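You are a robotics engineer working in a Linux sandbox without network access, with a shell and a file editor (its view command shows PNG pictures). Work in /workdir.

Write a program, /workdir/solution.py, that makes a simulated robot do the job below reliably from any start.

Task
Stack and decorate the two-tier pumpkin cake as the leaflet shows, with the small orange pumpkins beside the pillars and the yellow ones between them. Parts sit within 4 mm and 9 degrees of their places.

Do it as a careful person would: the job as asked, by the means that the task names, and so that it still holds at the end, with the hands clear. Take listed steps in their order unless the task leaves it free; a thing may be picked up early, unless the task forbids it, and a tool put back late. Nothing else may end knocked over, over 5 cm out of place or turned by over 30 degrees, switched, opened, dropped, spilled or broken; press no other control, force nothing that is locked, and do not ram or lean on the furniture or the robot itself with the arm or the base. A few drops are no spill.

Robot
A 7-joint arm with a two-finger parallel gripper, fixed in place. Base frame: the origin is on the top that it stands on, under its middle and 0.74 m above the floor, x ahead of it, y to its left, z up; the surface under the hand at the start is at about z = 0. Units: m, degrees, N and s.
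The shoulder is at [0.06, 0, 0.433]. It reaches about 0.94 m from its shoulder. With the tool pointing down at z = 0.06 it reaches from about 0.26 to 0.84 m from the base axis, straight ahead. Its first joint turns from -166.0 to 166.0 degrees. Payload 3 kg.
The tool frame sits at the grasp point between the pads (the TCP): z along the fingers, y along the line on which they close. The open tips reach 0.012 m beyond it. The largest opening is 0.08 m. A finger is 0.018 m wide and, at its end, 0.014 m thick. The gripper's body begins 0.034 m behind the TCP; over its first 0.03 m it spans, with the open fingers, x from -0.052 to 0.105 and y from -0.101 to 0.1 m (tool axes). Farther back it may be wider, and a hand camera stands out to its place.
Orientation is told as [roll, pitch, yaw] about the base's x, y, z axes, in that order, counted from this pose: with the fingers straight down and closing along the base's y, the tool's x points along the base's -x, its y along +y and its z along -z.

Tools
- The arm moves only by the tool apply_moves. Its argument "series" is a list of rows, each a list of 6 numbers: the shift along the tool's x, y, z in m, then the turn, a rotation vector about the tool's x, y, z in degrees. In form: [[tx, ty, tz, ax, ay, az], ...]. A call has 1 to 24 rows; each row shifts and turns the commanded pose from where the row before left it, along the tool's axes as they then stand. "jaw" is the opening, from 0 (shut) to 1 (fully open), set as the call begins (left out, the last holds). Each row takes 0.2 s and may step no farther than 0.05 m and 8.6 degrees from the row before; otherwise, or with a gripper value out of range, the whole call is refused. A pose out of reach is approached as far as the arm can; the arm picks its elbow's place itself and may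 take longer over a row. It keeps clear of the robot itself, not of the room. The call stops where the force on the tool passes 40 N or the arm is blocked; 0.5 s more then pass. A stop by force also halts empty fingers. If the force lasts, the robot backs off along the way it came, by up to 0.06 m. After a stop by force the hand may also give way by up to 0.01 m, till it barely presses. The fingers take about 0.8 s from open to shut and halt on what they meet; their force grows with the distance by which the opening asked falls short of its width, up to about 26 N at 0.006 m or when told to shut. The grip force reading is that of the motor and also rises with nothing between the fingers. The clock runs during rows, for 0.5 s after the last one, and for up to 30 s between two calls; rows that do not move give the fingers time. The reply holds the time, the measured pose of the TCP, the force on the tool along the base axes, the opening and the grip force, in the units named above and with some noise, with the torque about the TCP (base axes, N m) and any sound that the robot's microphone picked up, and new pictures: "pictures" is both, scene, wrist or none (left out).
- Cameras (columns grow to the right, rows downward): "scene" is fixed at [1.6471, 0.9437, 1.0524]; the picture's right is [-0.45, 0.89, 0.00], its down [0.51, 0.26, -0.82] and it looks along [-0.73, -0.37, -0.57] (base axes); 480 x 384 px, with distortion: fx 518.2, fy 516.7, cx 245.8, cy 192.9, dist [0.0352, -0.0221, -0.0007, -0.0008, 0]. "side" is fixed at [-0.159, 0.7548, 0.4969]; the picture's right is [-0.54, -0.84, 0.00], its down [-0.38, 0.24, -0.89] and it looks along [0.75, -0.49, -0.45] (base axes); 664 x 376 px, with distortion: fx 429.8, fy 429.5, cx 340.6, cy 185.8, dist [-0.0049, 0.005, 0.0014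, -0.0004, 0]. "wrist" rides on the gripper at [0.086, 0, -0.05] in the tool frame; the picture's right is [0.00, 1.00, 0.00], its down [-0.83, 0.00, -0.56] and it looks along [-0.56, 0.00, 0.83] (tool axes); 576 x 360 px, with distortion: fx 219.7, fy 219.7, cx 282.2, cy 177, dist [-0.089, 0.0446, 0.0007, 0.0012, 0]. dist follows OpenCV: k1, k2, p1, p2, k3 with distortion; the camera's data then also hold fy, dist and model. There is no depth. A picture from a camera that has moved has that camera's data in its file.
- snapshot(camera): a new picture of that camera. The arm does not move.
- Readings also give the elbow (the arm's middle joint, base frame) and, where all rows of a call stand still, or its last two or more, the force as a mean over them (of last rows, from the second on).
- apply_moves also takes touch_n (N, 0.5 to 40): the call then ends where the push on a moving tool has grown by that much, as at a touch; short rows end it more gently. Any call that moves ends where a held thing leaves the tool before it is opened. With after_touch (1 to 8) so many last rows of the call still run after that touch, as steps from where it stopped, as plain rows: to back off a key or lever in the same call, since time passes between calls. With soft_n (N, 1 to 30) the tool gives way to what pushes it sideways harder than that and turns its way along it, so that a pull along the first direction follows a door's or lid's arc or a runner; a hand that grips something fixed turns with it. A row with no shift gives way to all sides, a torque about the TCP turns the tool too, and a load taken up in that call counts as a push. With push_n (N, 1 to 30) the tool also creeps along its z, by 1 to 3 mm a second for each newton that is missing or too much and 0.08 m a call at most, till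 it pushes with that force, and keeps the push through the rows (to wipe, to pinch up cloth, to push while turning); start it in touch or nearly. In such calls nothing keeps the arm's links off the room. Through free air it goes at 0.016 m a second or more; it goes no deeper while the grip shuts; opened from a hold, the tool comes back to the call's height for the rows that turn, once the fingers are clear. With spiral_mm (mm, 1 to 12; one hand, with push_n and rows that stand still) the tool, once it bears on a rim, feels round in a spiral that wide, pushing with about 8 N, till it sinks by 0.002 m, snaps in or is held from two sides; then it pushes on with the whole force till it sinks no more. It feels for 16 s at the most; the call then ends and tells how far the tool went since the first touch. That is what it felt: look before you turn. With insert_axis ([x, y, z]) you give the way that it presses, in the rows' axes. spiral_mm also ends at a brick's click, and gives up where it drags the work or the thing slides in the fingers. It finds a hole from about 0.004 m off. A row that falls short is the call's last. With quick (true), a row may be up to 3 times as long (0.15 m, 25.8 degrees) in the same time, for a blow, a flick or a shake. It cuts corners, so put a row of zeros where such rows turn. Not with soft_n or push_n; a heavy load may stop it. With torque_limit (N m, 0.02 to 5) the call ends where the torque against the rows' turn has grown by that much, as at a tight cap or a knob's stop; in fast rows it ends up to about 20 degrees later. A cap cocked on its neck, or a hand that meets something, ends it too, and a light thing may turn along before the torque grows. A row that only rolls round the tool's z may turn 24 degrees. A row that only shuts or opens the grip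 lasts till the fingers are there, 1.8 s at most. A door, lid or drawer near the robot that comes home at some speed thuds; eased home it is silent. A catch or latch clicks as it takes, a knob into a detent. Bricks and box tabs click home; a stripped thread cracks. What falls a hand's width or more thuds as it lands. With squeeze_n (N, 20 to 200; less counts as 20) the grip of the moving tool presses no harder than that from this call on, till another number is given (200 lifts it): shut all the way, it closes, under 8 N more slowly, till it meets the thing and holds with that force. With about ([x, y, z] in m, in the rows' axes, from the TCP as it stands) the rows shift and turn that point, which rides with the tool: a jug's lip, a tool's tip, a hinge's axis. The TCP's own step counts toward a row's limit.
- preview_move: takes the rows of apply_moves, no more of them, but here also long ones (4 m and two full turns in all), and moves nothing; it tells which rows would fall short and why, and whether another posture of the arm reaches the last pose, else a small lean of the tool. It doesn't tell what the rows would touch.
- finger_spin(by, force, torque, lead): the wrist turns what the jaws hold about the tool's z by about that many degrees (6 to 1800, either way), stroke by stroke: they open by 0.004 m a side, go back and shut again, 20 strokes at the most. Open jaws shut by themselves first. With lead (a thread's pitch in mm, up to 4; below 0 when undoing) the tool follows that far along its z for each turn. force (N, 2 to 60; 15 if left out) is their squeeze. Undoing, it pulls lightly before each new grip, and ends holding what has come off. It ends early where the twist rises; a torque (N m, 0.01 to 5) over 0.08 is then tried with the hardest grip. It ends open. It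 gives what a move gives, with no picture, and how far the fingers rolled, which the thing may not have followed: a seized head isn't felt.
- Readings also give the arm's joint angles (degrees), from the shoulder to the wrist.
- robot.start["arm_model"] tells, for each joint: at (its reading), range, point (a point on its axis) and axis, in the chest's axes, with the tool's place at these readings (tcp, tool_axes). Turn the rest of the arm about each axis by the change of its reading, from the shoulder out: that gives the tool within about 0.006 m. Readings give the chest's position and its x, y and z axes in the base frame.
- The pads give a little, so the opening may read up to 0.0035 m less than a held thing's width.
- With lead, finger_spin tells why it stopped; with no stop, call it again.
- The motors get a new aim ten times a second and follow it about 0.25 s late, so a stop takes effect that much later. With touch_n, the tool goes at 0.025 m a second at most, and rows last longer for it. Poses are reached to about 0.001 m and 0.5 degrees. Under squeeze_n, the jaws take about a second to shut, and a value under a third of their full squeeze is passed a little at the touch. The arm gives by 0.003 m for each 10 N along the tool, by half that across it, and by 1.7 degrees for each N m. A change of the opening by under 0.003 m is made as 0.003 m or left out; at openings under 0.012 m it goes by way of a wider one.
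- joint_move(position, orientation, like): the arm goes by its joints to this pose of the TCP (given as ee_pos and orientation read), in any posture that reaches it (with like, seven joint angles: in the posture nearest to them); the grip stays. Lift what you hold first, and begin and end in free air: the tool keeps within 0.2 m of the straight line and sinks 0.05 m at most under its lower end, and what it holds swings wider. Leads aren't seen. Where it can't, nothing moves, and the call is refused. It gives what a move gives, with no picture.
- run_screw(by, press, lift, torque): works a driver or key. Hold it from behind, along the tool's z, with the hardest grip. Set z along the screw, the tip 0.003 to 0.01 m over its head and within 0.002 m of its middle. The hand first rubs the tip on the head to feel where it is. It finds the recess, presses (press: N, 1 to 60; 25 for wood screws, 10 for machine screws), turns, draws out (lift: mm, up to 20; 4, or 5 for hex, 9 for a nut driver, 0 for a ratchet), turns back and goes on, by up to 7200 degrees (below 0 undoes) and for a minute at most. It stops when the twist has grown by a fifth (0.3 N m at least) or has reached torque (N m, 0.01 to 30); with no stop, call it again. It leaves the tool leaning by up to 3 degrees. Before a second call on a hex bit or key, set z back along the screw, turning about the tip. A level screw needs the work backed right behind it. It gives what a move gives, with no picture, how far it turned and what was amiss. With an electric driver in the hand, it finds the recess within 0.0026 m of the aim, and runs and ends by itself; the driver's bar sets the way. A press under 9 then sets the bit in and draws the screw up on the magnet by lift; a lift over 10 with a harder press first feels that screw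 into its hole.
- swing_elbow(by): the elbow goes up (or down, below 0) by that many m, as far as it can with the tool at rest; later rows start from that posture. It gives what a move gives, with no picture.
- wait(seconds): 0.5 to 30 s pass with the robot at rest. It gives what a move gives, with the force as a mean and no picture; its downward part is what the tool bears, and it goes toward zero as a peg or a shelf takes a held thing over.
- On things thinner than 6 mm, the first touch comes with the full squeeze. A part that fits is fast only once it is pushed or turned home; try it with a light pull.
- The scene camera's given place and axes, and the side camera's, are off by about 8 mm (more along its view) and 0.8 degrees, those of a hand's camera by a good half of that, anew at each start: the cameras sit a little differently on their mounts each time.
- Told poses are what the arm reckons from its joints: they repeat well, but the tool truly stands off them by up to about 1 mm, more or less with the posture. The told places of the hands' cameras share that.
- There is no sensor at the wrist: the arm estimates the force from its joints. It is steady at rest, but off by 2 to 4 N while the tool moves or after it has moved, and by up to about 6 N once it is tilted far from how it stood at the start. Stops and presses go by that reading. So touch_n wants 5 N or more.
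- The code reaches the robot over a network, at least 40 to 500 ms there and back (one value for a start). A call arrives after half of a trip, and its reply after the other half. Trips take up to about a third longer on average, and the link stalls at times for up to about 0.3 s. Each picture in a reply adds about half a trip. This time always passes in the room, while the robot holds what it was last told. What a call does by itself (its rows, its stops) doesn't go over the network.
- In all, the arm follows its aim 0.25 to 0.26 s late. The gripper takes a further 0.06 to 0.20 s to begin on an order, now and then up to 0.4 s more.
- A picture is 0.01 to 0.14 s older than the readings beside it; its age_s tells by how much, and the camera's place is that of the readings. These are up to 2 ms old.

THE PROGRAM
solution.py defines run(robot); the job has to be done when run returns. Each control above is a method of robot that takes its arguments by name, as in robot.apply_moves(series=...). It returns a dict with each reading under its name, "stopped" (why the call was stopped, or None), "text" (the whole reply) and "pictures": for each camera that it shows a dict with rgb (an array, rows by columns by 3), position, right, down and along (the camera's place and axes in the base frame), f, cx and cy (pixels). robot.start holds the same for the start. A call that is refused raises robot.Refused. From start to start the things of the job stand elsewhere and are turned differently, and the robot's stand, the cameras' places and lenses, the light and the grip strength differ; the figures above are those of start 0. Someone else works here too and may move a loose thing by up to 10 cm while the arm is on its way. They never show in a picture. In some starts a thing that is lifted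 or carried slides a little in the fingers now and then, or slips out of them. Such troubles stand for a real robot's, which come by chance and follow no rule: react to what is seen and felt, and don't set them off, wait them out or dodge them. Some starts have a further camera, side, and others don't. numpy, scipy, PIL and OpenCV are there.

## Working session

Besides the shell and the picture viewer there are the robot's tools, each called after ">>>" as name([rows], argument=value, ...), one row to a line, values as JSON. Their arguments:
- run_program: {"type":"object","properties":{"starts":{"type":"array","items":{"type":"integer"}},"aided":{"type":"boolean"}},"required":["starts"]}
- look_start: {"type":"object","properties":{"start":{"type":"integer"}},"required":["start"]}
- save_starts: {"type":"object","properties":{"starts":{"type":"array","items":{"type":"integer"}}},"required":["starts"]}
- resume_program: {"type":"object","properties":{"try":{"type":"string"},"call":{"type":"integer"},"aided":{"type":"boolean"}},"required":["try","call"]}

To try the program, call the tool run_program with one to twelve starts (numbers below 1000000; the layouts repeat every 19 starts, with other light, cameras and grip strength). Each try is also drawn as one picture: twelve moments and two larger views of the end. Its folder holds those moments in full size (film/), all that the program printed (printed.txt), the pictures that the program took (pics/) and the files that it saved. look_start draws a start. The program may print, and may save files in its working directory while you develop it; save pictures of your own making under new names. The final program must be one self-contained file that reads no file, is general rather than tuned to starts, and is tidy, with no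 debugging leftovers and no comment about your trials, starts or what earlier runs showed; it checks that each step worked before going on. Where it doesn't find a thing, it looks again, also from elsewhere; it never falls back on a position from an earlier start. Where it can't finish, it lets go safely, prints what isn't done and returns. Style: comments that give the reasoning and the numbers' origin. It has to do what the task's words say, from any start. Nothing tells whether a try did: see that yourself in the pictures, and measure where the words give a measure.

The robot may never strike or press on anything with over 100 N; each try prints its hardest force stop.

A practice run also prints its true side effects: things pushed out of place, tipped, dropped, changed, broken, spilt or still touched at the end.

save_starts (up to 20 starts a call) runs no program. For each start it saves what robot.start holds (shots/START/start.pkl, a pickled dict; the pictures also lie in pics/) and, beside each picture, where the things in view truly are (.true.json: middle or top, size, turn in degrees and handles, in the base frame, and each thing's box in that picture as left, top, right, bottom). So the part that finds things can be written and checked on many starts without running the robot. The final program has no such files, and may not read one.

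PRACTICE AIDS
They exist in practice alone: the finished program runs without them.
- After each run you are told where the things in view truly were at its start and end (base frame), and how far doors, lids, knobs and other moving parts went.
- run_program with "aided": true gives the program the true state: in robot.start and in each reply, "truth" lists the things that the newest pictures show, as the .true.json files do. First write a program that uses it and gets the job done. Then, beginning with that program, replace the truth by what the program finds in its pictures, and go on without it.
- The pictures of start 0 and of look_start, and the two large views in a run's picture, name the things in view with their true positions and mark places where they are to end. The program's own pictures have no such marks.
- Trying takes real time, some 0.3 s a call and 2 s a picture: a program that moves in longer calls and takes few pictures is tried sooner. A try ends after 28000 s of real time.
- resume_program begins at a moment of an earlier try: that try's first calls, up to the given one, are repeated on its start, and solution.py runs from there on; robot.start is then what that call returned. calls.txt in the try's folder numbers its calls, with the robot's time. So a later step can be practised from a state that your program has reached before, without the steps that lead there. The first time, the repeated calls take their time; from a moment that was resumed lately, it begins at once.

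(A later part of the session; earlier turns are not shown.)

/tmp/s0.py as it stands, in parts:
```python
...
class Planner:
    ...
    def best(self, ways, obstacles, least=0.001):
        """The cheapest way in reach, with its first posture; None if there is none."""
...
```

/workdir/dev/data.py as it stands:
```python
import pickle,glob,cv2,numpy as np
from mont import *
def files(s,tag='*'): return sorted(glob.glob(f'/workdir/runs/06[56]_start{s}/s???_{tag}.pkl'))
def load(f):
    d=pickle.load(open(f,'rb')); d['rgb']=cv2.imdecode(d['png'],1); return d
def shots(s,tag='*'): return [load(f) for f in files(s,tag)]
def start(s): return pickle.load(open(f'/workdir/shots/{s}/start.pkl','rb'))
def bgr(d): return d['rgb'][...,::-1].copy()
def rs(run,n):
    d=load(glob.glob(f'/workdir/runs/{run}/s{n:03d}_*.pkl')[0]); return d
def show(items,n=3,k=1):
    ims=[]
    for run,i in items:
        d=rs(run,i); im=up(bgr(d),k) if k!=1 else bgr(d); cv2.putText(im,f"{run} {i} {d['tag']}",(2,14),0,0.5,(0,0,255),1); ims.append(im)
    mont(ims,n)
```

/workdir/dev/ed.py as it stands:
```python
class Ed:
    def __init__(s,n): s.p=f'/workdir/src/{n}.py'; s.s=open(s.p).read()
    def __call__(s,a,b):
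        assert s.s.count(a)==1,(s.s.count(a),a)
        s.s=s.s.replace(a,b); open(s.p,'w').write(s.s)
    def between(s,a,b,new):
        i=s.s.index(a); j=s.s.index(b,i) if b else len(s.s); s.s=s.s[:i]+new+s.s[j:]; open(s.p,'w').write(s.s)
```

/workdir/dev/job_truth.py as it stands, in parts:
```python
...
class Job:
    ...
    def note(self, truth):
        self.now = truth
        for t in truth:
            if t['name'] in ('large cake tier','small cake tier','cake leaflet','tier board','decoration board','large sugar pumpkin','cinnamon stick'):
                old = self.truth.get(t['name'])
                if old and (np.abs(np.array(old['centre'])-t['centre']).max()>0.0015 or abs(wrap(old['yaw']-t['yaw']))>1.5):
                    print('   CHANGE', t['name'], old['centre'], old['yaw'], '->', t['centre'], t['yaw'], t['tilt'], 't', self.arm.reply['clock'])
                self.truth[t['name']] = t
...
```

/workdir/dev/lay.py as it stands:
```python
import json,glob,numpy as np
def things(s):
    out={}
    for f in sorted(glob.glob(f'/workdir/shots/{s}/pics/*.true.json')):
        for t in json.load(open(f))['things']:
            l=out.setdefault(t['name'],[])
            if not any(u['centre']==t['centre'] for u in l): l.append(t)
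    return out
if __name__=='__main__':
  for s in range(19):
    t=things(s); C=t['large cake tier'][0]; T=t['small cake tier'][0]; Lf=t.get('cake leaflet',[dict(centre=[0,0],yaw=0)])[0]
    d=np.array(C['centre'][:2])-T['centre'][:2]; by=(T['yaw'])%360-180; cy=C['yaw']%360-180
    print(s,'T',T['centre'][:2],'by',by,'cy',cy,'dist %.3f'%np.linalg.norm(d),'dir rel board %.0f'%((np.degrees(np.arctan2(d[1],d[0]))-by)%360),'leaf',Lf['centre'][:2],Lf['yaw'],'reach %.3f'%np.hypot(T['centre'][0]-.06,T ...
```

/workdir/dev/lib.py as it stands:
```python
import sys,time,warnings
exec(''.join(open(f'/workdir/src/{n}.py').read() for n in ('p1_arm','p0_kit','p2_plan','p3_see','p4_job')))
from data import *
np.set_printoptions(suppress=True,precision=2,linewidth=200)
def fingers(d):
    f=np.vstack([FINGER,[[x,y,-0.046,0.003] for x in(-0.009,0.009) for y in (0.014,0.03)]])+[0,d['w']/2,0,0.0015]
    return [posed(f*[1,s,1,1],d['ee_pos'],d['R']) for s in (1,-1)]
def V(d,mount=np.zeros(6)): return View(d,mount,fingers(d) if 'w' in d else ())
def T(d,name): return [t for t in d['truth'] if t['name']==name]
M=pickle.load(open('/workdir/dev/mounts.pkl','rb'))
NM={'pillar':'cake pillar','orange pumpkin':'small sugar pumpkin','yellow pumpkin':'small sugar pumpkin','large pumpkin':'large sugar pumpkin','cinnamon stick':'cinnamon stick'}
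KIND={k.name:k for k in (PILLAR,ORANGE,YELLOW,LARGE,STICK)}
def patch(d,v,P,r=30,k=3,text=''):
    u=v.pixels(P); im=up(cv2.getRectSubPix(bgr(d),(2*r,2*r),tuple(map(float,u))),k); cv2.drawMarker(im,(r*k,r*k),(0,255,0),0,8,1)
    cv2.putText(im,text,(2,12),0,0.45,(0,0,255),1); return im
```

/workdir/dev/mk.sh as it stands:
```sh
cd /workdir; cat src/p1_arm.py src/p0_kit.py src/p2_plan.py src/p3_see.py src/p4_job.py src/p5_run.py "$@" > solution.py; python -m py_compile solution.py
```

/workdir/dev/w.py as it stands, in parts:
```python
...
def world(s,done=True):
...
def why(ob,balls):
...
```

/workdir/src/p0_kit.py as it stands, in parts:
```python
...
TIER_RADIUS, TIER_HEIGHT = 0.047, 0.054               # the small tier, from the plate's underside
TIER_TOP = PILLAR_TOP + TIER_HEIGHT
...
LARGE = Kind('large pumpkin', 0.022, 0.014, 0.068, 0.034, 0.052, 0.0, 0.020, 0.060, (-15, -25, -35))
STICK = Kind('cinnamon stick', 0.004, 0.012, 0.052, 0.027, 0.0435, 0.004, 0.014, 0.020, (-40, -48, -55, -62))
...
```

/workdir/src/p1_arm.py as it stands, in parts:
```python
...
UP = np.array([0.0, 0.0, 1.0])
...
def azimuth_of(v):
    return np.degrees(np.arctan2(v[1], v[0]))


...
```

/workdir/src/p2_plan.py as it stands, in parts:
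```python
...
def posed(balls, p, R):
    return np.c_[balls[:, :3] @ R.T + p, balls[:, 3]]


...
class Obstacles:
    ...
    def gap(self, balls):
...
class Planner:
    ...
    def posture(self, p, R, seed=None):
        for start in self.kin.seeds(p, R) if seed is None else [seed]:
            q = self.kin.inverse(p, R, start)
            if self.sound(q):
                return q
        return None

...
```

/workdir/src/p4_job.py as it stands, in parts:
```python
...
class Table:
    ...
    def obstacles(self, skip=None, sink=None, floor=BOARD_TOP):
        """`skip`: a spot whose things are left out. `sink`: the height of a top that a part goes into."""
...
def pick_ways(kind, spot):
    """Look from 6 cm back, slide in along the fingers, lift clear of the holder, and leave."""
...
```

```bash
cd /workdir; cat src/p2_plan.py; cat > dev/t8.py <<'E'
from w import *
for s in (14,15,12,17):
    w,pl=world(s); w.tier=None; w.stacked=[(TIER_RADIUS,TIER_TOP),(0.022,0.215)]
    t=things(s); print(s, 'cake leaflet' in t, w.cake, w.leaflet, [(k.name,p) for k,p in w.waiting])
    spot=[p for k,p in w.waiting if k is STICK][0]; w.holders+=[e for e in w.waiting if e[0] is LARGE]; w.waiting=[e for e in w.waiting if e[0] is STICK]
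    ob=w.obstacles(skip=spot); res=[]
    for way in pick_ways(STICK,spot):
        balls=np.vstack([posed(b,*p) for b,p in zip(way.balls,way.poses)])
        g=ob.gap(balls); q=pl.posture(*way.poses[2])
        res.append((g,q is not None,way.cost,azimuth_of(np.cross(way.poses[0][1][:,1],UP)),why(ob,balls)))
    res.sort(key=lambda r:-r[0])
    for r in res[:6]: print('   %.4f %s %.1f %.0f %s'%r)
E
cd dev; python t8.py
```

```text
# ---------------------------------------------------------------------------- keeping clear

def shell(low, high, radius=0.0, pitch=0.012):
    """Balls (x, y, z, radius) over the faces of a box."""
    ticks = [np.linspace(a, b, int(np.ceil((b - a) / pitch)) + 1) for a, b in zip(low, high)]
    grid = np.stack(np.meshgrid(*ticks), axis=-1).reshape(-1, 3)
    grid = grid[(np.isclose(grid, low) | np.isclose(grid, high)).any(axis=1)]
    return np.c_[grid, np.full(len(grid), radius)]


# The hand in the tool's axes, from the robot's data and its pictures.
HAND = np.vstack([
    shell([-0.012, -0.092, -0.094], [0.012, 0.092, -0.046], 0.010, 0.016),      # body, front
    shell([-0.020, -0.092, -0.094], [0.020, 0.092, -0.070], 0.011, 0.020),      # body, back
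    shell([-0.048, -0.016, -0.075], [-0.030, 0.016, -0.039], 0.004, 0.018),     # box opposite the camera
    shell([0.030, -0.004, -0.076], [0.074, 0.004, -0.054], 0.005),              # camera's bracket
    shell([0.076, -0.013, -0.078], [0.104, 0.013, -0.042], 0.004, 0.014),       # camera
    [[0, 0, z, 0.047] for z in (-0.125, -0.15, -0.18, -0.21, -0.245)],          # flange and wrist
    [[-0.035, -0.035, -0.127, 0.026], [-0.05, -0.05, -0.125, 0.026]],           # the wrist's bump
    [[0, y, -0.112, 0.012] for y in (0.05, 0.07, 0.09)]])                       # cable
FINGER = np.vstack([shell([-0.008, 0.001, -0.006], [0.008, 0.013, 0.011], 0.001, 0.006),
                    shell([-0.0085, 0.009, -0.018], [0.0085, 0.017, -0.012], 0.002, 0.009),
                    shell([-0.0085, 0.012, -0.034], [0.0085, 0.024, -0.025], 0.002, 0.009)])

# The black plate that carries the robot overhangs the table; its post stands at the back left.
STAND = (np.array([-0.022, 0.0475, 0.0845]), np.eye(3), np.array([0.168, 0.1675, 0.0155]))
STAND_POST = (-0.15, 0.17, 0.04, 0.0, 1.0)


def hand_balls(opening):
    finger = FINGER + [0, opening / 2, 0, 0]
    return np.vstack([HAND, finger, finger * [1, -1, 1, 1]])


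def posed(balls, p, R):
    return np.c_[balls[:, :3] @ R.T + p, balls[:, 3]]


def forearm_balls(points, axes):
    """The wrist joints, the plate along the forearm's side and the forearm."""
    wrist, along, side = points[4], axes[4], axes[5]
    balls = [(0, 0, 0.055), (0, 0.04, 0.056), (0, 0.078, 0.055), (0.05, 0.09, 0.04), (0.1, 0.08, 0.04),
             (0.15, 0.06, 0.045), (0.19, 0.02, 0.06), (0.24, 0, 0.06), (0.3, 0, 0.06)]
    return np.array([[*(wrist - back * along + out * side), r] for back, out, r in balls]
                    + [[*(wrist + 0.045 * unit(points[6] - wrist)), 0.055]])


class Obstacles:
    """Upright drums (x, y, radius, bottom, top) and boxes (middle, axes, half sizes) over a floor."""

    def __init__(self, drums=(), boxes=(), floor=0.0):
        self.drums = np.array([STAND_POST, *drums], float)
        self.boxes, self.floor = [STAND, *boxes], floor

    def gap(self, balls):
        x, y, z, r = balls.T[:, :, None]
        cx, cy, radius, bottom, top = self.drums.T
        side, above = np.hypot(x - cx, y - cy) - radius, np.maximum(z - top, bottom - z)
        gaps = [(np.hypot(side.clip(0), above.clip(0)) + np.maximum(side, above).clip(None, 0) - r).min(),
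                (z - r).min() - self.floor]
        for middle, axes, half in self.boxes:
            out = np.abs((balls[:, :3] - middle) @ axes) - half
            gaps.append((np.linalg.norm(out.clip(0), axis=1) + out.max(axis=1).clip(None, 0) - r[:, 0]).min())
        return min(gaps)


# One way of doing something: the tool's poses on it and the balls that ride with the tool at each.
Way = namedtuple('Way', 'cost poses balls note q', defaults=(None, None))


class Planner:
    """Chooses among ways by their room to spare, and finds joint paths between them."""

    AMPLE = 0.012       # more room than this is no better: places are known to a few mm

    def __init__(self, arm):
        self.arm, self.kin = arm, Kinematics(arm.robot.start)

    def sound(self, q):
        """The room behind the robot is unseen, so the elbow stays over the base or ahead of it."""
        return q is not None and self.kin.margin(q) > 4 and q[1] > -10 and abs(q[2]) < 35

    def posture(self, p, R, seed=None):
        for start in self.kin.seeds(p, R) if seed is None else [seed]:
            q = self.kin.inverse(p, R, start)
            if self.sound(q):
                return q
        return None

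    def arm_gap(self, q, obstacles):
        return obstacles.gap(forearm_balls(*self.kin.forward(q)[2:]))

    def best(self, ways, obstacles, least=0.001):
        """The cheapest way in reach, with its first posture; None if there is none."""
        ranked = []
        for way in ways:
            gap = self.AMPLE
            for (p, R), balls in zip(way.poses, way.balls):
                gap = min(gap, obstacles.gap(posed(balls, p, R)))
                if gap < least:
                    break
            else:
                ranked.append(way._replace(cost=way.cost + 2 * (1 - gap / self.AMPLE) ** 2))
        best = None
        for way in sorted(ranked, key=lambda w: w.cost):
            if best and way.cost >= best.cost:
                break
            postures = []
            for p, R in way.poses:
                q = self.posture(p, R, postures[-1] if postures else None)
                if q is None or self.arm_gap(q, obstacles) < least + 0.003:
                    break
                postures.append(q)
            else:
                cramped = max(0.0, 1 - min(map(self.kin.margin, postures)) / 20)
                room = min(self.arm_gap(q, obstacles) for q in postures)
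                cost = (way.cost + 0.5 * cramped ** 2 + 2 * max(0.0, 1 - room / (2 * self.AMPLE)) ** 2
                        + np.abs(postures[0] - self.arm.q).max() / 1500 + abs(postures[0][2]) / 150
                        + max(0.0, 20 - min(abs(q[5]) for q in postures)) / 100)
                if not best or cost < best.cost:
                    best = way._replace(cost=cost, q=postures[0])
        return best

    def gap_at(self, q, balls, obstacles):
        p, R, points, axes = self.kin.forward(q)
        return obstacles.gap(np.vstack([posed(balls, p, R), forearm_balls(points, axes)]))

    def leg_is_free(self, qa, qb, balls, obstacles):
        """Joints move evenly; 20 mm of room is asked for, or nearly as much as the ends have."""
        need = min(0.02, min(self.gap_at(q, balls, obstacles) for q in (qa, qb)) - 0.002)
        steps = np.linspace(qa, qb, int(np.abs(qb - qa).max() / 3) + 6)
        return all(self.gap_at(q, balls, obstacles) >= need for q in steps[1:-1])

    def route(self, p, R, q, balls, obstacles):
        """Stops on the way to a pose: direct if free, else over ever higher points above both ends."""
        arm = self.arm

        def raised(place, tool, posture, z):
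            if z < place[2] + 0.01:
                return []
            for out in (0.0, 0.05, 0.1, -0.05):
                via = at_height(place + out * heading(azimuth_of(place)), z)
                lifted = self.posture(via, tool, posture)
                if lifted is not None and self.gap_at(lifted, balls, obstacles) > 0.015:
                    return [(via, tool, lifted)]
            return []

        top = max(arm.p[2], p[2])
        for z in (0.0, top, top + 0.04, top + 0.08, top + 0.13, top + 0.19):
            stops = raised(arm.p, arm.R, arm.q, z) + raised(p, R, q, z) + [(p, R, q)]
            postures = [arm.q] + [stop[2] for stop in stops]
            if all(self.leg_is_free(a, b, balls, obstacles) for a, b in zip(postures, postures[1:])):
                return stops
        raise Trouble('no free path for the arm')

    def swing(self, p, R, q, splits=2):
        """A joint move that the robot refuses as too wide is made in halves."""
        try:
            return self.arm.swing(p, R, q)
        except self.arm.robot.Refused as refusal:
            if not splits:
                raise Trouble(f'the arm refused a move ({refusal})')
        half = (self.arm.q + q) / 2
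        return self.swing(*self.kin.forward(half)[:2], half, splits - 1) or self.swing(p, R, q, splits - 1)

    def travel(self, way, obstacles, balls=None):
        """Goes to the way's first pose; returns why it was stopped, or None."""
        balls = way.balls[0] if balls is None else balls
        for p, R, q in self.route(*way.poses[0], way.q, balls, obstacles):
            stopped = self.swing(p, R, q)
            if stopped:
                return stopped
        return None

14 False Disc(middle=array([0.47, 0.26, 0.  ]), yaw=30.0) Pose(middle=array([0.47, 0.05, 0.  ]), yaw=-90.0) [('large pumpkin', array([0.21, 0.22, 0.  ])), ('cinnamon stick', array([0.12, 0.22, 0.  ]))]
   0.0019 True 0.1 90   2box f 20
   0.0017 True 0.2 90   2box f 13
   0.0012 True 0.2 84   1box f 13
   0.0012 True 0.2 96   1box f 13
   0.0011 True 0.3 84   1box f  5
   0.0007 True 0.0 90   1box f 20
15 True Disc(middle=array([0.47, 0.2 , 0.  ]), yaw=30.0) Pose(middle=array([0.44, 0.  , 0.  ]), yaw=268.0) [('large pumpkin', array([0.23, 0.21, 0.  ])), ('cinnamon stick', array([0.15, 0.21, 0.  ]))]
   -0.0001 True 0.3 24  -0r103f  5
   -0.0001 True 0.2 12  -0box f 13
   -0.0001 True 0.1 0  -0box f 20
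   -0.0004 True 0.3 30  -0box f  5
   -0.0005 True 0.2 6  -1r47 f 13
   -0.0005 True 0.2 18  -1box f 13
12 True Disc(middle=array([0.47, 0.2 , 0.  ]), yaw=30.0) Pose(middle=array([ 0.49, -0.  ,  0.  ]), yaw=268.0) [('large pumpkin', array([0.24, 0.21, 0.  ])), ('cinnamon stick', array([0.16, 0.2 , 0.  ]))]
   0.0073 True 0.0 0   7box f 20
   0.0070 True 0.1 0   7box f 20
   0.0064 True 0.1 6   6box f 20
   0.0063 True 0.0 6   6box f 20
   0.0059 True 0.0 -6   6box f 20
   0.0058 True 0.1 -6   6box f 20
17 True Disc(middle=array([0.47, 0.2 , 0.  ]), yaw=30.0) Pose(middle=array([0.41, 0.  , 0.  ]), yaw=-85.0) [('large pumpkin', array([0.24, 0.18, 0.  ])), ('cinnamon stick', array([0.15, 0.18, 0.  ]))]
   0.0027 True 0.0 0   3box f 20
   0.0025 True 0.1 0   3box f 20
   0.0021 True 0.1 6   2box f 20
   0.0021 True 0.1 -6   2box f 20
   0.0013 True 0.2 -6   1r9  f 13
   0.0012 True 0.2 -12   1r9  f 13
```

```bash
cd /workdir; ls runs | grep -E "start(15|34|14|17)$" | tr '\n' ' '; cat > dev/t8.py <<'E'
from w import *
np.set_printoptions(precision=4)
for s in (15,):
    w,pl=world(s); w.tier=None; w.stacked=[(TIER_RADIUS,TIER_TOP),(0.022,0.215)]
    spot=[p for k,p in w.waiting if k is STICK][0]; w.holders+=[e for e in w.waiting if e[0] is LARGE]; w.waiting=[e for e in w.waiting if e[0] is STICK]
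    print(spot)
    ob=w.obstacles(skip=spot); res=[]
    for way in pick_ways(STICK,spot):
        gs=[ob.gap(posed(b,*p)) for b,p in zip(way.balls,way.poses)]
        res.append((min(gs),way,gs))
    res.sort(key=lambda r:-r[0])
    for g,way,gs in res[:14]:
        i=int(np.argmin(gs)); B=posed(way.balls[i],*way.poses[i]); j=int(np.argmin([ob.gap(b[None]) for b in B]))
        print('%.1f %4.0f'%(way.cost,azimuth_of(np.cross(way.poses[0][1][:,1],UP))),np.round(np.array(gs)*1e3,1),way.balls[i][j],B[j],why(ob,B))
E
cd dev; python t8.py
```

```text
004_start17 157_start14 165_start14 [0.149 0.209 0.   ]
0.3   24 [-0.1  3.3  3.   0.  12. ] [-0.05  -0.05  -0.125  0.026] [0.3432 0.2407 0.0881 0.026 ]  -0r103f 33
0.2   12 [ 9.3  5.2  1.2 -0.1 22.4] [ 0.008   0.005  -0.0003  0.001 ] [0.1469 0.2137 0.0695 0.001 ]  -0box f 30
0.1    0 [ 6.9 12.3  8.4 -0.1 28.6] [ 0.008   0.005  -0.0003  0.001 ] [0.1469 0.214  0.0693 0.001 ]  -0box f 37
0.3   30 [10.4 12.   5.3 -0.4 20.1] [ 0.008   0.005  -0.0003  0.001 ] [0.1466 0.2134 0.0696 0.001 ]  -0box f 22
0.2    6 [-0.5  5.2  1.2  0.4 11.7] [ 0.     0.    -0.245  0.047] [0.4007 0.2355 0.2207 0.047 ]  -1r47 f 47
0.2   18 [ 9.1  5.2  1.2 -0.5 28.1] [ 0.008   0.005  -0.0003  0.001 ] [0.1465 0.2134 0.0695 0.001 ]  -1box f 30
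0.1    6 [ 6.9 12.7  8.9 -0.6 28. ] [ 0.008   0.005  -0.0003  0.001 ] [0.1464 0.2137 0.0693 0.001 ]  -1box f 37
0.3   36 [10.1 14.5  5.3 -0.9 31.9] [ 0.008   0.005  -0.0003  0.001 ] [0.1461 0.2131 0.0696 0.001 ]  -1box f 22
0.0    0 [ 4.   9.7  8.3 -1.  23.5] [ 0.008   0.005  -0.0003  0.001 ] [0.1457 0.214  0.069  0.001 ]  -1box f 37
0.0    6 [ 4.  10.2  9.7 -1.  22.9] [ 0.008   0.005  -0.0003  0.001 ] [0.1452 0.2136 0.069  0.001 ]  -1box f 37
0.0   12 [ 4.   9.7 11.2 -1.  22.2] [ 0.008   0.005  -0.0003  0.001 ] [0.1447 0.2132 0.069  0.001 ]  -1box f 37
0.0   18 [ 3.9  9.2 11.1 -1.  21.6] [ 0.008   0.005  -0.0003  0.001 ] [0.1443 0.2127 0.069  0.001 ]  -1box f 37
0.0   24 [ 3.9  8.7 10.8 -1.  20.9] [ 0.008   0.005  -0.0003  0.001 ] [0.1439 0.2122 0.069  0.001 ]  -1box f 37
0.0   30 [ 3.9  8.3 10.5 -1.  20.2] [ 0.008   0.005  -0.0003  0.001 ] [0.1436 0.2117 0.069  0.001 ]  -1box f 37
```

>>> look_start(start=15)

```text
clock: 0.0
ee_pos: [0.4661, 0.1072, 0.3027]
orientation: [0.0, 0.0, 0.0]
contact_force: [0.0, 0.0, 0.0]
moment: [0.0, 0.0, 0.0]
grip_width: 0.08
grip_force: 0.0
joint angles: [13.1, -9.7, 1.7, 151.1, 0.5, 38.6, 14.5]
elbow: [0.0871, 0.0088, 0.7579]
chest position: [-0.0001, -0.0001, 0.4328]
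chest axes: [[1.0, 0.0, 0.0], [0.0, 1.0, 0.0], [0.0, 0.0, 1.0]]
pictures: runs/170_start15/pics/000_scene.png, runs/170_start15/pics/000_wrist.png, runs/170_start15/pics/000_side.png
```

```bash
cd /workdir; python -c "
import cv2,numpy as np
a=cv2.imread('runs/170_start15/pics/000_scene.png'); b=cv2.imread('runs/170_start15/pics/000_side.png'); c=cv2.imread('runs/170_start15/pics/000_wrist.png')
print(a.shape,b.shape,c.shape)
H=max(a.shape[0],b.shape[0]); o=np.zeros((H,a.shape[1]+b.shape[1],3),np.uint8); o[:a.shape[0],:a.shape[1]]=a; o[:b.shape[0],a.shape[1]:]=b
cv2.imwrite('dev/a.png',o)"
```

```text
(384, 480, 3) (376, 664, 3) (360, 576, 3)
```

View /workdir/dev/a.png

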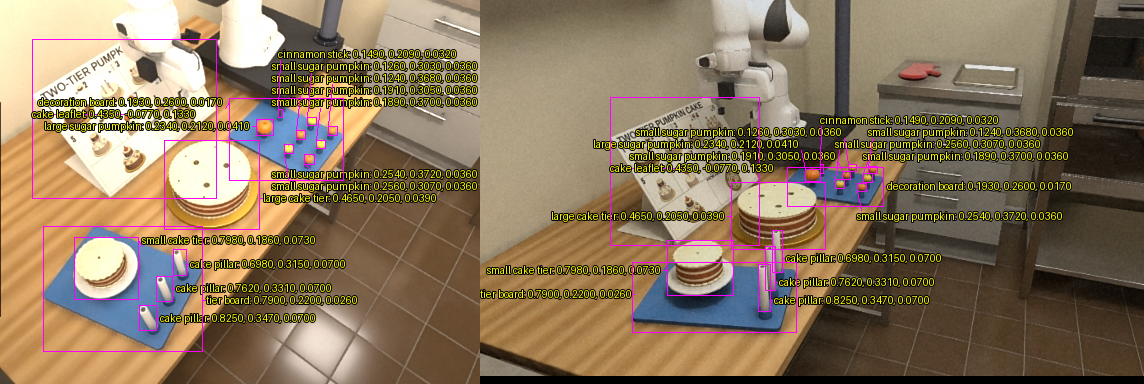

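```bash
cd /workdir; cat > dev/t8.py <<'E'
from w import *
import p4 if False else None
E
cat > dev/t8.py <<'E'
from w import *
import lib
np.set_printoptions(precision=4)
for s in range(19):
    w,pl=world(s); w.tier=None; w.stacked=[(TIER_RADIUS,TIER_TOP),(0.022,0.215)]
    spot=[p for k,p in w.waiting if k is STICK][0]; w.holders+=[e for e in w.waiting if e[0] is LARGE]; w.waiting=[e for e in w.waiting if e[0] is STICK]
    ob=w.obstacles(skip=spot); out=[]
    for g in (0.0435,0.0415,0.0405):
        K=STICK._replace(grip=g); lib.STICK=K
        way=pl.best(pick_ways(K,spot),ob,least=-0.003)
        gs=[ob.gap(posed(b,*p)) for b,p in zip(way.balls,way.poses)]
        out.append('%5.1f@%d l%.0f y%4.0f'%(min(gs)*1e3,np.argmin(gs),np.degrees(np.arctan2(-way.note.axis[0],-way.note.axis[2])),azimuth_of(np.cross(way.poses[0][1][:,1],UP))))
    print(s,spot[:2],' | '.join(out))
E
cd dev; python t8.py
```

```text
0 [0.159 0.206]   6.4@3 l-40 y   0 |   7.8@3 l-40 y   0 |   8.5@3 l-40 y   0
1 [0.235 0.028]  20.0@2 l-40 y  -6 |  18.0@2 l-40 y  -6 |  17.0@2 l-40 y  -6
2 [0.134 0.228]   6.4@3 l-40 y  90 |   7.8@3 l-40 y  90 |   8.5@3 l-40 y  90
3 [0.164 0.206]  10.4@3 l-40 y   0 |  10.8@2 l-40 y   6 |  10.2@2 l-40 y   6
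4 [0.145 0.227]   6.1@3 l-40 y  84 |   7.5@3 l-40 y  84 |   8.2@3 l-40 y  84
5 [0.145 0.241]  12.2@3 l-40 y  54 |  12.3@3 l-40 y  48 |  12.9@3 l-40 y  48
6 [0.163 0.223]  11.8@3 l-40 y  24 |  12.0@2 l-40 y  12 |  12.6@2 l-40 y  30
7 [0.147 0.222]   3.8@3 l-40 y  72 |   4.6@3 l-40 y  72 |   5.7@3 l-48 y  72
8 [0.128 0.255]  17.1@2 l-40 y  30 |  17.1@2 l-40 y  30 |  17.0@2 l-40 y  30
9 [0.23  0.031]  20.0@2 l-40 y  12 |  18.0@2 l-40 y  -6 |  17.0@2 l-40 y  30
10 [0.15  0.242]  12.6@3 l-40 y  42 |  12.9@3 l-40 y  36 |  13.4@3 l-40 y  36
11 [0.13 0.23]   8.1@3 l-40 y  90 |   9.2@3 l-40 y  90 |   9.9@3 l-40 y  90
12 [0.16  0.203]   7.3@3 l-40 y   0 |   8.5@3 l-40 y   0 |   9.2@3 l-40 y   0
13 [0.136 0.24 ]  12.3@3 l-40 y  72 |  12.6@3 l-40 y  66 |  11.9@3 l-40 y  60
14 [0.123 0.22 ]   1.9@3 l-48 y  90 |   3.2@3 l-55 y  90 |   2.9@3 l-48 y  90
15 [0.149 0.209]  -0.1@3 l-48 y   0 |   1.0@3 l-40 y  12 |   2.0@3 l-40 y   0
16 [0.162 0.202]   9.0@3 l-40 y   0 |  10.0@3 l-40 y   0 |  10.6@3 l-40 y   0
17 [0.153 0.179]   2.7@3 l-40 y   0 |   4.1@3 l-48 y   0 |   4.5@3 l-48 y   0
18 [0.137 0.244]  12.1@3 l-40 y  48 |  11.8@3 l-40 y  36 |  12.4@3 l-40 y  36
```

```bash
cd /workdir/dev; python - <<'E'
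from ed import Ed
e=Ed('p0_kit'); e("0.027, 0.0435, 0.004","0.027, 0.041, 0.004")
e=Ed('p5_run'); e("""        options = [(self.planner.best(pick_ways(kind, spot), table.obstacles(skip=spot)), spot)
""","""        least = -0.002 if kind is STICK else 0.001      # under the robot's plate a finger may have to brush it
        options = [(self.planner.best(pick_ways(kind, spot), table.obstacles(skip=spot), least), spot)
""")
E
cd ..; cat dev/debug.py; sh dev/mk.sh dev/debug.py
```

```text
# ---- development wrapper (not part of the final program)
import pickle, sys, time, traceback, warnings
np.set_printoptions(suppress=True, precision=1, linewidth=200)
_log = open('log.txt', 'w'); _all = open('all.txt', 'w'); _S = dict(n=0, calls=0, job=None, truth={})
def L(*a):
    j = _S['job']; print('%5.0f c%d' % (j.arm.reply['clock'], _S['calls']), *a, file=_log, flush=True)
class _Counted:
    def __init__(s, r): s._r = r; s.start = r.start; s.Refused = r.Refused
    def __getattr__(s, n):
        f = getattr(s._r, n)
        def g(**k):
            r = f(**k); _S['calls'] += 1
            if n != 'snapshot': print(_S['calls'], n[:5], len(k.get('series', [])), 'jaw %.4f' % (k['jaw'] * .08) if 'jaw' in k else '', r['clock'], r['ee_pos'], r['orientation'], r['contact_force'], r['grip_width'], r['grip_force'], (r.get('stopped') or '')[:40], file=_all, flush=True)
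            if r.get('stopped'): L('   STOP', n, r['stopped'][:70], r.get('contact_force'))
            for key in ('sound', 'sounds'):
                if r.get(key): L('   SOUND', r[key])
            return r
        return g
_pic = Arm.picture
def _picture(self):
    pic = _pic(self); f = sys._getframe(1); names = []
    while f: names.append(f.f_code.co_name); f = f.f_back
    tag = [n for n in names if n not in ('view', 'look_at', 'w', '<genexpr>', '<lambda>')][0].replace('_', '')
    j = _S['job']; d = dict(pic); del d['rgb']
    d.update(ee_pos=self.p, R=self.R, truth=self.reply.get('truth'), w=self.width, tag=tag, mount=j.mount, png=cv2.imencode('.png', pic['rgb'])[1],
             held=j.held and ((j.held.kind.name, j.held.tip, j.held.axis) if isinstance(j.held, Grip) else tuple(j.held)))
    pickle.dump(d, open(f"s{_S['n']:03d}_{tag}.pkl", 'wb')); _S['n'] += 1; _S['now'] = d['truth'] or []
    for t in _S['now']:
        if t['name'] in ('large cake tier', 'cake leaflet', 'tier board', 'decoration board', 'small cake tier'):
            o = _S['truth'].get(t['name']); _S['truth'][t['name']] = t
            if o and t['name'] != 'small cake tier' and (np.abs(np.array(o['centre']) - t['centre']).max() > 0.0015 or abs(wrap(o['yaw'] - t['yaw'])) > 1.5):
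                L('   CHANGE', t['name'], o['centre'], o['yaw'], '->', t['centre'], t['yaw'])
    return pic
Arm.picture = _picture
_NM = {'pillar': 'cake pillar', 'orange pumpkin': 'small sugar pumpkin', 'yellow pumpkin': 'small sugar pumpkin', 'large pumpkin': 'large sugar pumpkin', 'cinnamon stick': 'cinnamon stick'}
def _near(kind, p):
    c = [t for t in _S.get('now', []) if t['name'] == _NM[kind.name]]
    return min(c, key=lambda t: np.linalg.norm(np.array(t['centre']) - p)) if c else None
def _inhand(j):
    g = j.held; k = g.kind; m = j.arm.p + j.arm.R @ (g.tip + g.axis * (k.top - k.foot) / 2); t = _near(k, m)
    return t and (j.arm.R.T @ (t['centre'] - m) * 1e3, t['tilt'])
def _tier(j):
    t = _S['truth'].get('small cake tier'); return t and (t['centre'], t['yaw'], t['tilt'])
def _placed(j, r, place):
    h = j.table.cake.hole(place) if place.ring else at_height(j.table.cake.middle, 0.2); t = _near(place.kind, h)
    return t and ((t['centre'] - h)[:2] * 1e3, t['foot_top_z'], t['tilt'])
_after = dict(
    glance=lambda j, r: (j.table.cake, j.table.leaflet), overview=lambda j, r: (j.table.cake.middle * 1e3, j.table.leaflet.middle * 1e3, [len(p) for p in j.table.patches]),
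    calibrate=lambda j, r: (j.mount * 1e3, j.table.cake.middle * 1e3, round(j.table.cake.yaw, 1)), locate_cake=lambda j, r: (j.table.cake.middle * 1e3, round(j.table.cake.yaw, 1)),
    look_at_boards=lambda j, r: ([k.name for k in j.missing()], len(j.table.waiting), j.table.tier is not None, 'pics', _S['n']),
    pick=lambda j, r, k: (k.name, j.arm.width, np.round(j.arm.q)), come_over=lambda j, r, p: (_inhand(j), 'slid', (j.held.tip - j.origin.note.tip) * 1e3, (j.held.axis - j.origin.note.axis) * 57.3), enters=lambda j, r, *a: r or None or 'MISS',
    set_in=_placed, measure_tier=lambda j, r: ((j.table.tier - j.table.board.middle) * 1e3, round(j.table.board.yaw, 1), _tier(j)),
    sight_held_tier=lambda j, r: (j.held.middle * 1e3, j.held.axis * 57.3, round(j.held.offset), j.arm.width, j.arm.squeeze, _tier(j), np.round(j.arm.q)),
    sandwich_force=lambda j, r: (j.sandwich, j.arm.width, round(r, 1)), return_tier=lambda j, r: '', stack_tier=lambda j, r: _tier(j), put_back=lambda j, r: '', back_off=lambda j, r: '')
def _wrap(name, after):
    f = getattr(Job, name)
    def w(self, *a, **k):
        try: r = f(self, *a, **k)
        except Trouble as e:
            if not getattr(e, 'told', 0): e.told = 1; L('TROUBLE in', name, e, 'pic', _S['n'] - 1); print('TROUBLE', name, e)
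            raise
        try: s = after(self, r, *a)
        except Exception as e: s = repr(e)
        if s is not True: L(name, *(s if isinstance(s, tuple) else [s]))
        return r
    setattr(Job, name, w)
for _n, _a in _after.items():
    if hasattr(Job, _n): _wrap(_n, _a)
def run(robot):
    _S['job'] = job = Job(_Counted(robot)); t0 = time.process_time()
    job.run(); L('END cpu %.0f' % (time.process_time() - t0))
for _n in ('PILLAR', 'ORANGE', 'YELLOW', 'LARGE', 'STICK'): _S[globals()[_n].name] = _n
Kind.__repr__ = lambda k: _S[k.name]
def _save(name):
    f = getattr(Job, name)
    def w(self, *a):
        with np.printoptions(precision=7, threshold=99999, suppress=True):
            open(f"state{_S['calls']:03d}_{name}.txt", 'w').write(repr(dict(table=vars(self.table), mount=self.mount, calibrated=self.calibrated, held=self.held, origin=self.origin and self.origin._replace(balls=None), strength=self.strength)))
        return f(self, *a)
    setattr(Job, name, w)
for _n in ('add_part', 'stack_tier', 'take_tier', 'set_in', 'survey', 'sight_held_tier'): _save(_n)
def restore(robot, text):
    _S['job'] = job = Job(_Counted(robot)); s = eval(text, dict(globals(), array=np.array))
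    vars(job.table).update(s.pop('table')); vars(job).update(s); return job
def tr(robot, name='small cake tier'):
    for c in ('wrist', 'scene'):
        o = [t for t in robot.snapshot(camera=c)['truth'] if t['name'] == name]
        if o: return o[0]
```

>>> run_program(starts=[15,14,25], aided=true)

```text
start 15: the program ran to its end; ended at 306 s after 150 calls; force stops 0; side effects: none; picture: runs/171_start15/film.png
truly, at the start (base frame, m): cake pillar middle [0.698, 0.315, 0.07], turned -166.0 degrees; cake pillar middle [0.762, 0.331, 0.07], turned -166.0 degrees; cake pillar middle [0.825, 0.347, 0.07], turned -166.0 degrees; small sugar pumpkin middle [0.254, 0.372, 0.036], turned -178.0 degrees; small sugar pumpkin middle [0.189, 0.37, 0.036], turned -178.0 degrees; small sugar pumpkin middle [0.191, 0.305, 0.036], turned -178.0 degrees; small sugar pumpkin middle [0.256, 0.307, 0.036], turned -178.0 degrees; small sugar pumpkin middle [0.124, 0.368, 0.036], turned -178.0 degrees; small sugar pumpkin middle [0.126, 0.303, 0.036], turned -178.0 degrees; small cake tier middle [0.798, 0.186, 0.073], turned -166.0 degrees; large sugar pumpkin middle [0.234, 0.212, 0.041], turned -178.0 degrees; cinnamon stick middle [0.149, 0.209, 0.032], turned -178.0 degrees; large cake tier middle [0.465, 0.205, 0.039], turned -180.0 degrees; cake leaflet middle [0.435, -0.077, 0.133], turned 178.0 degrees; decoration board middle [0.193, 0.26, 0.017], turned -178.0 degrees; tier board middle [0.79, 0.22, 0.026], turned -166.0 degrees
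truly, at the end (base frame, m): cake pillar middle [0.6, 0.354, 0.007], turned 123.0 degrees; cake pillar middle [0.762, 0.331, 0.07], turned -164.0 degrees; cake pillar middle [0.825, 0.347, 0.07], turned -166.0 degrees; small sugar pumpkin middle [0.254, 0.372, 0.036], turned -178.0 degrees; small sugar pumpkin middle [0.189, 0.37, 0.036], turned -178.0 degrees; small sugar pumpkin middle [0.191, 0.305, 0.036], turned -178.0 degrees; small sugar pumpkin middle [0.256, 0.307, 0.036], turned -178.0 degrees; small sugar pumpkin middle [0.124, 0.368, 0.036], turned -178.0 degrees; small sugar pumpkin middle [0.126, 0.303, 0.036], turned -178.0 degrees; small cake tier middle [0.798, 0.186, 0.073], turned -166.0 degrees; large sugar pumpkin middle [0.234, 0.212, 0.041], turned -178.0 degrees; cinnamon stick middle [0.149, 0.209, 0.032], turned -178.0 degrees; tier board middle [0.79, 0.22, 0.026], turned -166.0 degrees; large cake tier middle [0.465, 0.205, 0.039], turned -180.0 degrees
TROUBLE set_in the pillar stuck in its hole
TROUBLE set_in the pillar stuck in its hole
TROUBLE set_in the pillar stuck in its hole
TROUBLE set_in the pillar stuck in its hole
Stopped: the pillar stuck in its hole. Not done: pillar, pillar, pillar, orange pumpkin, orange pumpkin, orange pumpkin, yellow pumpkin, yellow pumpkin, yellow pumpkin, large pumpkin, cinnamon stick, small tier

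start 14: the program ran to its end; ended at 582 s after 391 calls; force stops 0; side effects: none; picture: runs/171_start14/film.png
truly, at the start (base frame, m): cake pillar middle [0.699, 0.346, 0.07], turned -156.0 degrees; cake pillar middle [0.758, 0.373, 0.07], turned -156.0 degrees; cake pillar middle [0.817, 0.4, 0.07], turned -156.0 degrees; small sugar pumpkin middle [0.231, 0.382, 0.036], turned -179.0 degrees; small sugar pumpkin middle [0.166, 0.38, 0.036], turned -179.0 degrees; small sugar pumpkin middle [0.167, 0.315, 0.036], turned -179.0 degrees; small sugar pumpkin middle [0.232, 0.317, 0.036], turned -179.0 degrees; small sugar pumpkin middle [0.101, 0.379, 0.036], turned -179.0 degrees; small sugar pumpkin middle [0.102, 0.314, 0.036], turned -179.0 degrees; small cake tier middle [0.82, 0.237, 0.073], turned -156.0 degrees; large sugar pumpkin middle [0.208, 0.221, 0.041], turned -179.0 degrees; cinnamon stick middle [0.123, 0.22, 0.032], turned -179.0 degrees; decoration board middle [0.168, 0.27, 0.017], turned -179.0 degrees; large cake tier middle [0.465, 0.255, 0.039], turned -180.0 degrees
truly, at the end (base frame, m): cake pillar middle [0.465, 0.21, 0.07], turned -68.0 degrees; cake pillar middle [0.504, 0.277, 0.07], turned -103.0 degrees; cake pillar middle [0.427, 0.277, 0.07], turned -111.0 degrees; small sugar pumpkin middle [0.465, 0.174, 0.08], turned 31.0 degrees; small sugar pumpkin middle [0.535, 0.215, 0.08], turned 92.0 degrees; small sugar pumpkin middle [0.395, 0.296, 0.08], turned 166.0 degrees; small sugar pumpkin middle [0.465, 0.336, 0.08], turned -149.0 degrees; small sugar pumpkin middle [0.535, 0.296, 0.08], turned 146.0 degrees; small sugar pumpkin middle [0.395, 0.215, 0.08], turned 76.0 degrees; small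 cake tier middle [0.465, 0.255, 0.148], turned -60.0 degrees; large sugar pumpkin middle [0.465, 0.255, 0.188], turned 106.0 degrees; cinnamon stick middle [0.465, 0.254, 0.221], turned -170.0 degrees; large cake tier middle [0.465, 0.255, 0.039], turned -180.0 degrees; cake leaflet middle [0.456, -0.033, 0.133], turned 177.0 degrees; decoration board middle [0.168, 0.271, 0.017], turned -179.0 degrees; tier board middle [0.806, 0.269, 0.026], turned -155.0 degrees

start 25: the program ran to its end; ended at 615 s after 369 calls; force stops 0; side effects: cake upper on the floor; picture: runs/171_start25/film.png
truly, at the start (base frame, m): cake pillar middle [0.676, 0.378, 0.07], turned -177.0 degrees; cake pillar middle [0.741, 0.381, 0.07], turned -177.0 degrees; cake pillar middle [0.805, 0.385, 0.07], turned -177.0 degrees; small sugar pumpkin middle [0.255, 0.394, 0.036], turned -174.0 degrees; small sugar pumpkin middle [0.19, 0.387, 0.036], turned -174.0 degrees; small sugar pumpkin middle [0.197, 0.322, 0.036], turned -174.0 degrees; small sugar pumpkin middle [0.262, 0.33, 0.036], turned -174.0 degrees; small sugar pumpkin middle [0.126, 0.38, 0.036], turned -174.0 degrees; small sugar pumpkin middle [0.133, 0.315, 0.036], turned -174.0 degrees; small cake tier middle [0.749, 0.232, 0.073], turned -177.0 degrees; large sugar pumpkin middle [0.248, 0.232, 0.041], turned -174.0 degrees; cinnamon stick middle [0.163, 0.223, 0.032], turned -174.0 degrees; decoration board middle [0.203, 0.278, 0.017], turned -174.0 degrees; large cake tier middle [0.465, 0.255, 0.039], turned 180.0 degrees
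truly, at the end (base frame, m): cake pillar middle [0.504, 0.278, 0.07], turned -112.0 degrees; cake pillar middle [0.426, 0.278, 0.07], turned -112.0 degrees; cake pillar middle [0.465, 0.21, 0.07], turned -103.0 degrees; small sugar pumpkin middle [0.536, 0.296, 0.08], turned 102.0 degrees; small sugar pumpkin middle [0.465, 0.336, 0.08], turned -161.0 degrees; small sugar pumpkin middle [0.465, 0.174, 0.08], turned -9.0 degrees; small sugar pumpkin middle [0.395, 0.214, 0.08], turned 172.0 degrees; small sugar pumpkin middle [0.395, 0.295, 0.08], turned -143.0 degrees; small sugar pumpkin middle [0.536, 0.215, 0.08], turned 55.0 degrees; small cake tier middle [0.947, 1.87, -0.684], turned 2.0 degrees; large sugar pumpkin middle [0.248, 0.232, 0.041], turned -174.0 degrees; cinnamon stick middle [0.163, 0.223, 0.032], turned -174.0 degrees; tier board middle [0.747, 0.267, 0.026], turned -177.0 degrees; large cake tier middle [0.465, 0.255, 0.039], turned -180.0 degrees; cake leaflet middle [0.462, -0.028, 0.133], turned 179.0 degrees
TROUBLE stack_tier the small tier does not sit on its pillars
TROUBLE measure_tier the small tier is not on its pedestal
TROUBLE measure_tier the small tier is not on its pedestal
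TROUBLE measure_tier the small tier is not on its pedestal
Stopped: the small tier is not on its pedestal. Not done: large pumpkin, cinnamon stick
```

```bash
cd /workdir/runs; cut -c1-190 171_start15/log.txt | head -30; sed -n 22,48p 171_start15/all.txt | cut -c1-150; echo; grep -A22 "measure_tier" 171_start25/log.txt | head -24 | cut -c1-250
```

```text
    0 c0 glance Disc(middle=array([0.5, 0.2, 0. ]), yaw=0.0) Pose(middle=array([0.5, 0. , 0. ]), yaw=np.float64(-94.81407483429037))
    4 c2 overview [463.1 210.6   0. ] [436.3  36.1   0. ] [83, 107]
   22 c10 calibrate [ -3.3  -3.9 -17.1  -1.9  -1.8   0.1] [466.  205.3   0. ] 150.1
   30 c14 look_at_boards [] 11 True pics 7
   43 c22 pick pillar 0.0152 [ 27.  43.  -0.  98. -15.  26.  39.]
   49 c24 come_over (array([1. , 0.8, 0.1]), 0) slid [ 2.3 -0.8 -1.5] [-2.5  0.3  0.7]
   62 c35    STOP apply_moves stopped in row 10: the force on the tool changed by as much as was ask [0.3, -0.2, 0.2]
   68 c36 TROUBLE in set_in the pillar stuck in its hole pic 8
   71 c37 back_off 
   74 c39 overview [466.  199.7   0. ] [433.5  23.1   0. ] [92, 116]
   77 c41 locate_cake [466.2 205.3   0. ] 30.0
   99 c49 look_at_boards [] 10 True pics 15
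  104 c51 come_over (array([ 2.2,  1.5, -1. ]), 3) slid [-0.3 -1.5  0.2] [-1.6  0.2  0.4]
  118 c62    STOP apply_moves stopped in row 11: the force on the tool changed by as much as was ask [-0.3, 0.8, 0.3]
  123 c63 TROUBLE in set_in the pillar stuck in its hole pic 15
  126 c64 back_off 
  132 c67    STOP apply_moves stopped in row 3: the force on the tool changed by as much as was aske [-3.0, -0.9, 1.8]
  138 c70 put_back 
  142 c72 overview [465.4 199.3   0. ] [438.7  23.2   0. ] [92, 115]
  145 c74 locate_cake [466.2 205.1   0. ] 270.0
  184 c90 look_at_boards ['pillar'] 10 True pics 26
  197 c98 pick pillar 0.015 [25. 53.  0. 80.  2. 32. -7.]
  202 c100 come_over (array([ 1.3,  1.4, -0.7]), 0) slid [ 1.3 -0.8 -0.3] [-1.5 -0.3  0.4]
  214 c109    STOP apply_moves stopped in row 11: the force on the tool changed by as much as was ask [0.4, 0.8, 0.7]
  220 c110 TROUBLE in set_in the pillar stuck in its hole pic 27
  222 c111 back_off 
  226 c113 overview [466.2 199.5   0. ] [438.9  22.6   0. ] [98, 116]
  229 c115 locate_cake [466.  205.2   0. ] 270.0
  268 c131 look_at_boards ['pillar'] 10 True pics 38
  274 c133 come_over (array([ 1. ,  0.7, -0.1]), 2) slid [ 0.2 -1.1  0. ] [-1.3 -0.   0.4]
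22 apply 3  42.8 [0.6992, 0.3154, 0.1798] [-0.2, -15.1, 0.0] [-1.4, -0.9, -0.4] 0.0152 20.2 
23 joint 0  48.1 [0.4267, 0.228, 0.2169] [0.4, -14.9, 129.7] [0.5, -0.8, 1.3] 0.0152 20.3 
24 apply 1  48.9 [0.4268, 0.2281, 0.217] [0.3, -14.9, 129.7] [0.3, -0.8, 1.2] 0.0152 20.3 
25 apply 6  51.8 [0.4282, 0.2252, 0.1862] [-0.2, -17.5, 129.9] [1.0, -0.6, 1.8] 0.0152 19.8 
26 apply 1  52.6 [0.4274, 0.2262, 0.1861] [-0.2, -17.5, 129.9] [1.3, -1.0, 1.4] 0.0152 19.9 
27 apply 1  53.5 [0.4282, 0.2252, 0.186] [-0.2, -17.6, 129.9] [0.7, -0.4, 1.4] 0.0152 20.0 
28 apply 4  54.9 [0.4276, 0.225, 0.1797] [-0.2, -17.5, 129.9] [0.5, 0.0, 2.2] 0.0152 20.5 
29 apply 3  56.2 [0.4276, 0.2251, 0.1785] [-0.2, -17.5, 129.9] [0.5, 0.1, 2.3] 0.0152 19.7 
30 apply 3  57.5 [0.4278, 0.2253, 0.177] [-0.2, -17.5, 129.9] [0.6, -0.3, 1.9] 0.0152 19.7 
31 apply 3  58.7 [0.4277, 0.2252, 0.176] [-0.2, -17.5, 129.9] [1.2, -0.5, 1.8] 0.0152 19.6 
32 apply 3  60.0 [0.4277, 0.225, 0.1743] [-0.2, -17.5, 129.9] [1.2, -0.6, 1.4] 0.0152 20.2 
33 apply 3  61.2 [0.4277, 0.2252, 0.1728] [-0.2, -17.5, 129.9] [0.8, -0.6, 1.6] 0.0152 19.4 
34 apply 3  62.5 [0.4279, 0.2251, 0.1702] [-0.2, -17.5, 129.9] [0.5, -0.6, 1.9] 0.0152 19.9 
35 apply 11  65.2 [0.427, 0.2258, 0.129] [-0.2, -17.6, 129.9] [0.3, -0.2, 0.2] 0.0152 19.9 stopped in row 10: the force on the tool
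36 apply 12  68.2 [0.4288, 0.2255, 0.188] [0.4, -17.5, 130.2] [-0.6, -1.0, 0.6] 0.015 20.7 
37 apply 9  70.7 [0.4298, 0.2253, 0.2292] [0.4, -17.5, 130.2] [-0.9, -1.5, -0.2] 0.015 19.8 
38 joint 0  73.6 [0.4657, 0.2323, 0.414] [-0.1, 18.0, 90.2] [-2.2, -0.5, -1.2] 0.015 20.1 
39 apply 1  74.5 [0.4657, 0.2322, 0.414] [-0.1, 17.9, 90.3] [-2.1, -0.7, -1.1] 0.015 19.9 
40 joint 0  76.2 [0.4783, 0.2456, 0.2324] [0.1, 18.0, 75.2] [-1.2, -3.6, 1.5] 0.015 20.2 
41 apply 1  77.1 [0.4783, 0.2456, 0.2326] [0.1, 18.0, 75.2] [-1.2, -3.7, 1.4] 0.015 20.6 
42 joint 0  80.3 [0.7716, 0.2221, 0.256] [-0.1, 8.1, 0.1] [-1.3, -1.3, 0.5] 0.015 20.2 
43 apply 1  81.2 [0.7714, 0.2225, 0.2563] [-0.1, 8.1, 0.2] [-1.1, -1.4, 0.6] 0.015 20.3 
44 joint 0  85.3 [0.1599, 0.3616, 0.2241] [0.2, 38.0, 105.1] [-1.2, -0.9, -0.1] 0.015 20.0 
45 apply 1  86.2 [0.1602, 0.3618, 0.2241] [0.2, 38.0, 105.0] [-1.3, -0.9, 0.1] 0.015 19.6 
46 joint 0  91.0 [0.7686, 0.2218, 0.2562] [-0.2, 8.2, 179.8] [-0.8, -0.8, 0.6] 0.0147 20.3 
47 apply 1  91.8 [0.7684, 0.2222, 0.2562] [-0.1, 8.3, 179.8] [-0.7, -0.9, 0.7] 0.0147 20.1 
48 joint 0  97.7 [0.3013, 0.2801, 0.224] [0.0, 38.2, 15.2] [0.9, -1.3, 0.9] 0.0147 20.1 

  402 c247 measure_tier [-0.   0.3  0. ] 93.1 ([0.749, 0.232, 0.073], -177.0, 0)
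  424 c258 measure_tier [-6.3 -4.4  0. ] 93.1 ([0.743, 0.227, 0.073], -176.0, 0)
  472 c287 sandwich_force 0.0475 0.0483 2.4
  474 c289 sight_held_tier [  0.2 -27.5  38.8] [-0.3 57.3  1.1] 60 0.0486 3.5 ([0.755, 0.235, 0.083], -177.0, 19) [ 20.  52.  -5. 104. 158.  50. -77.]
  477 c291 sight_held_tier [  0.6 -27.6  39.2] [-0.2 57.3  1.1] 60 0.0486 3.6 ([0.756, 0.235, 0.091], -177.0, 18) [ 20.  51.  -5. 105. 158.  51. -77.]
  480 c293 sight_held_tier [  0.3 -27.1  39.3] [-0.2 57.3  1.1] 60 0.0486 3.6 ([0.757, 0.236, 0.111], -177.0, 15) [ 19.  49.  -5. 107. 158.  54. -78.]
  484 c295 sight_held_tier [  0.7 -27.6  39.2] [-0.2 57.3  1.1] 60 0.0486 3.3 ([0.756, 0.235, 0.211], -177.0, 15) [ 20.  35.  -5. 113. 156.  47. -74.]
  495 c304 sight_held_tier [  0.3 -34.6  41.2] [-0.3 56.  12.2] 60 0.0493 4.4 ([0.453, 0.263, 0.213], -63.0, 33) [ 13.  38.  -0. 103.  41. 100. -64.]
  495 c305    STOP apply_moves stopped in row 3: the held thing left the tool; the commanded pose is  [-0.6, 0.3, 0.8]
  520 c320 TROUBLE in stack_tier the small tier does not sit on its pillars pic 45
  520 c320 back_off 
  524 c322 overview [463.  249.2   0. ] [460.7  73.    0. ] [131, 149]
  526 c324 locate_cake [436.9 261.    0. ] 29.8
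  530 c326 look_at_boards [] 2 False pics 49
  533 c328 locate_cake [426.2 276.4   0. ] 29.8
  549 c335 TROUBLE in measure_tier the small tier is not on its pedestal pic 52
  549 c335 back_off 
  553 c337 overview [465.5 246.4   0. ] [455.5  73.7   0. ] [134, 149]
  559 c341 locate_cake [483.1 272.2   0. ] 29.8
  562 c343 look_at_boards [] 2 False pics 57
  567 c345 locate_cake [498.4 280.    0. ] 29.8
  582 c352 TROUBLE in measure_tier the small tier is not on its pedestal pic 60
  582 c352 back_off 
  586 c354 overview [468.4 248.1   0. ] [469.   75.2   0. ] [131, 148]
```

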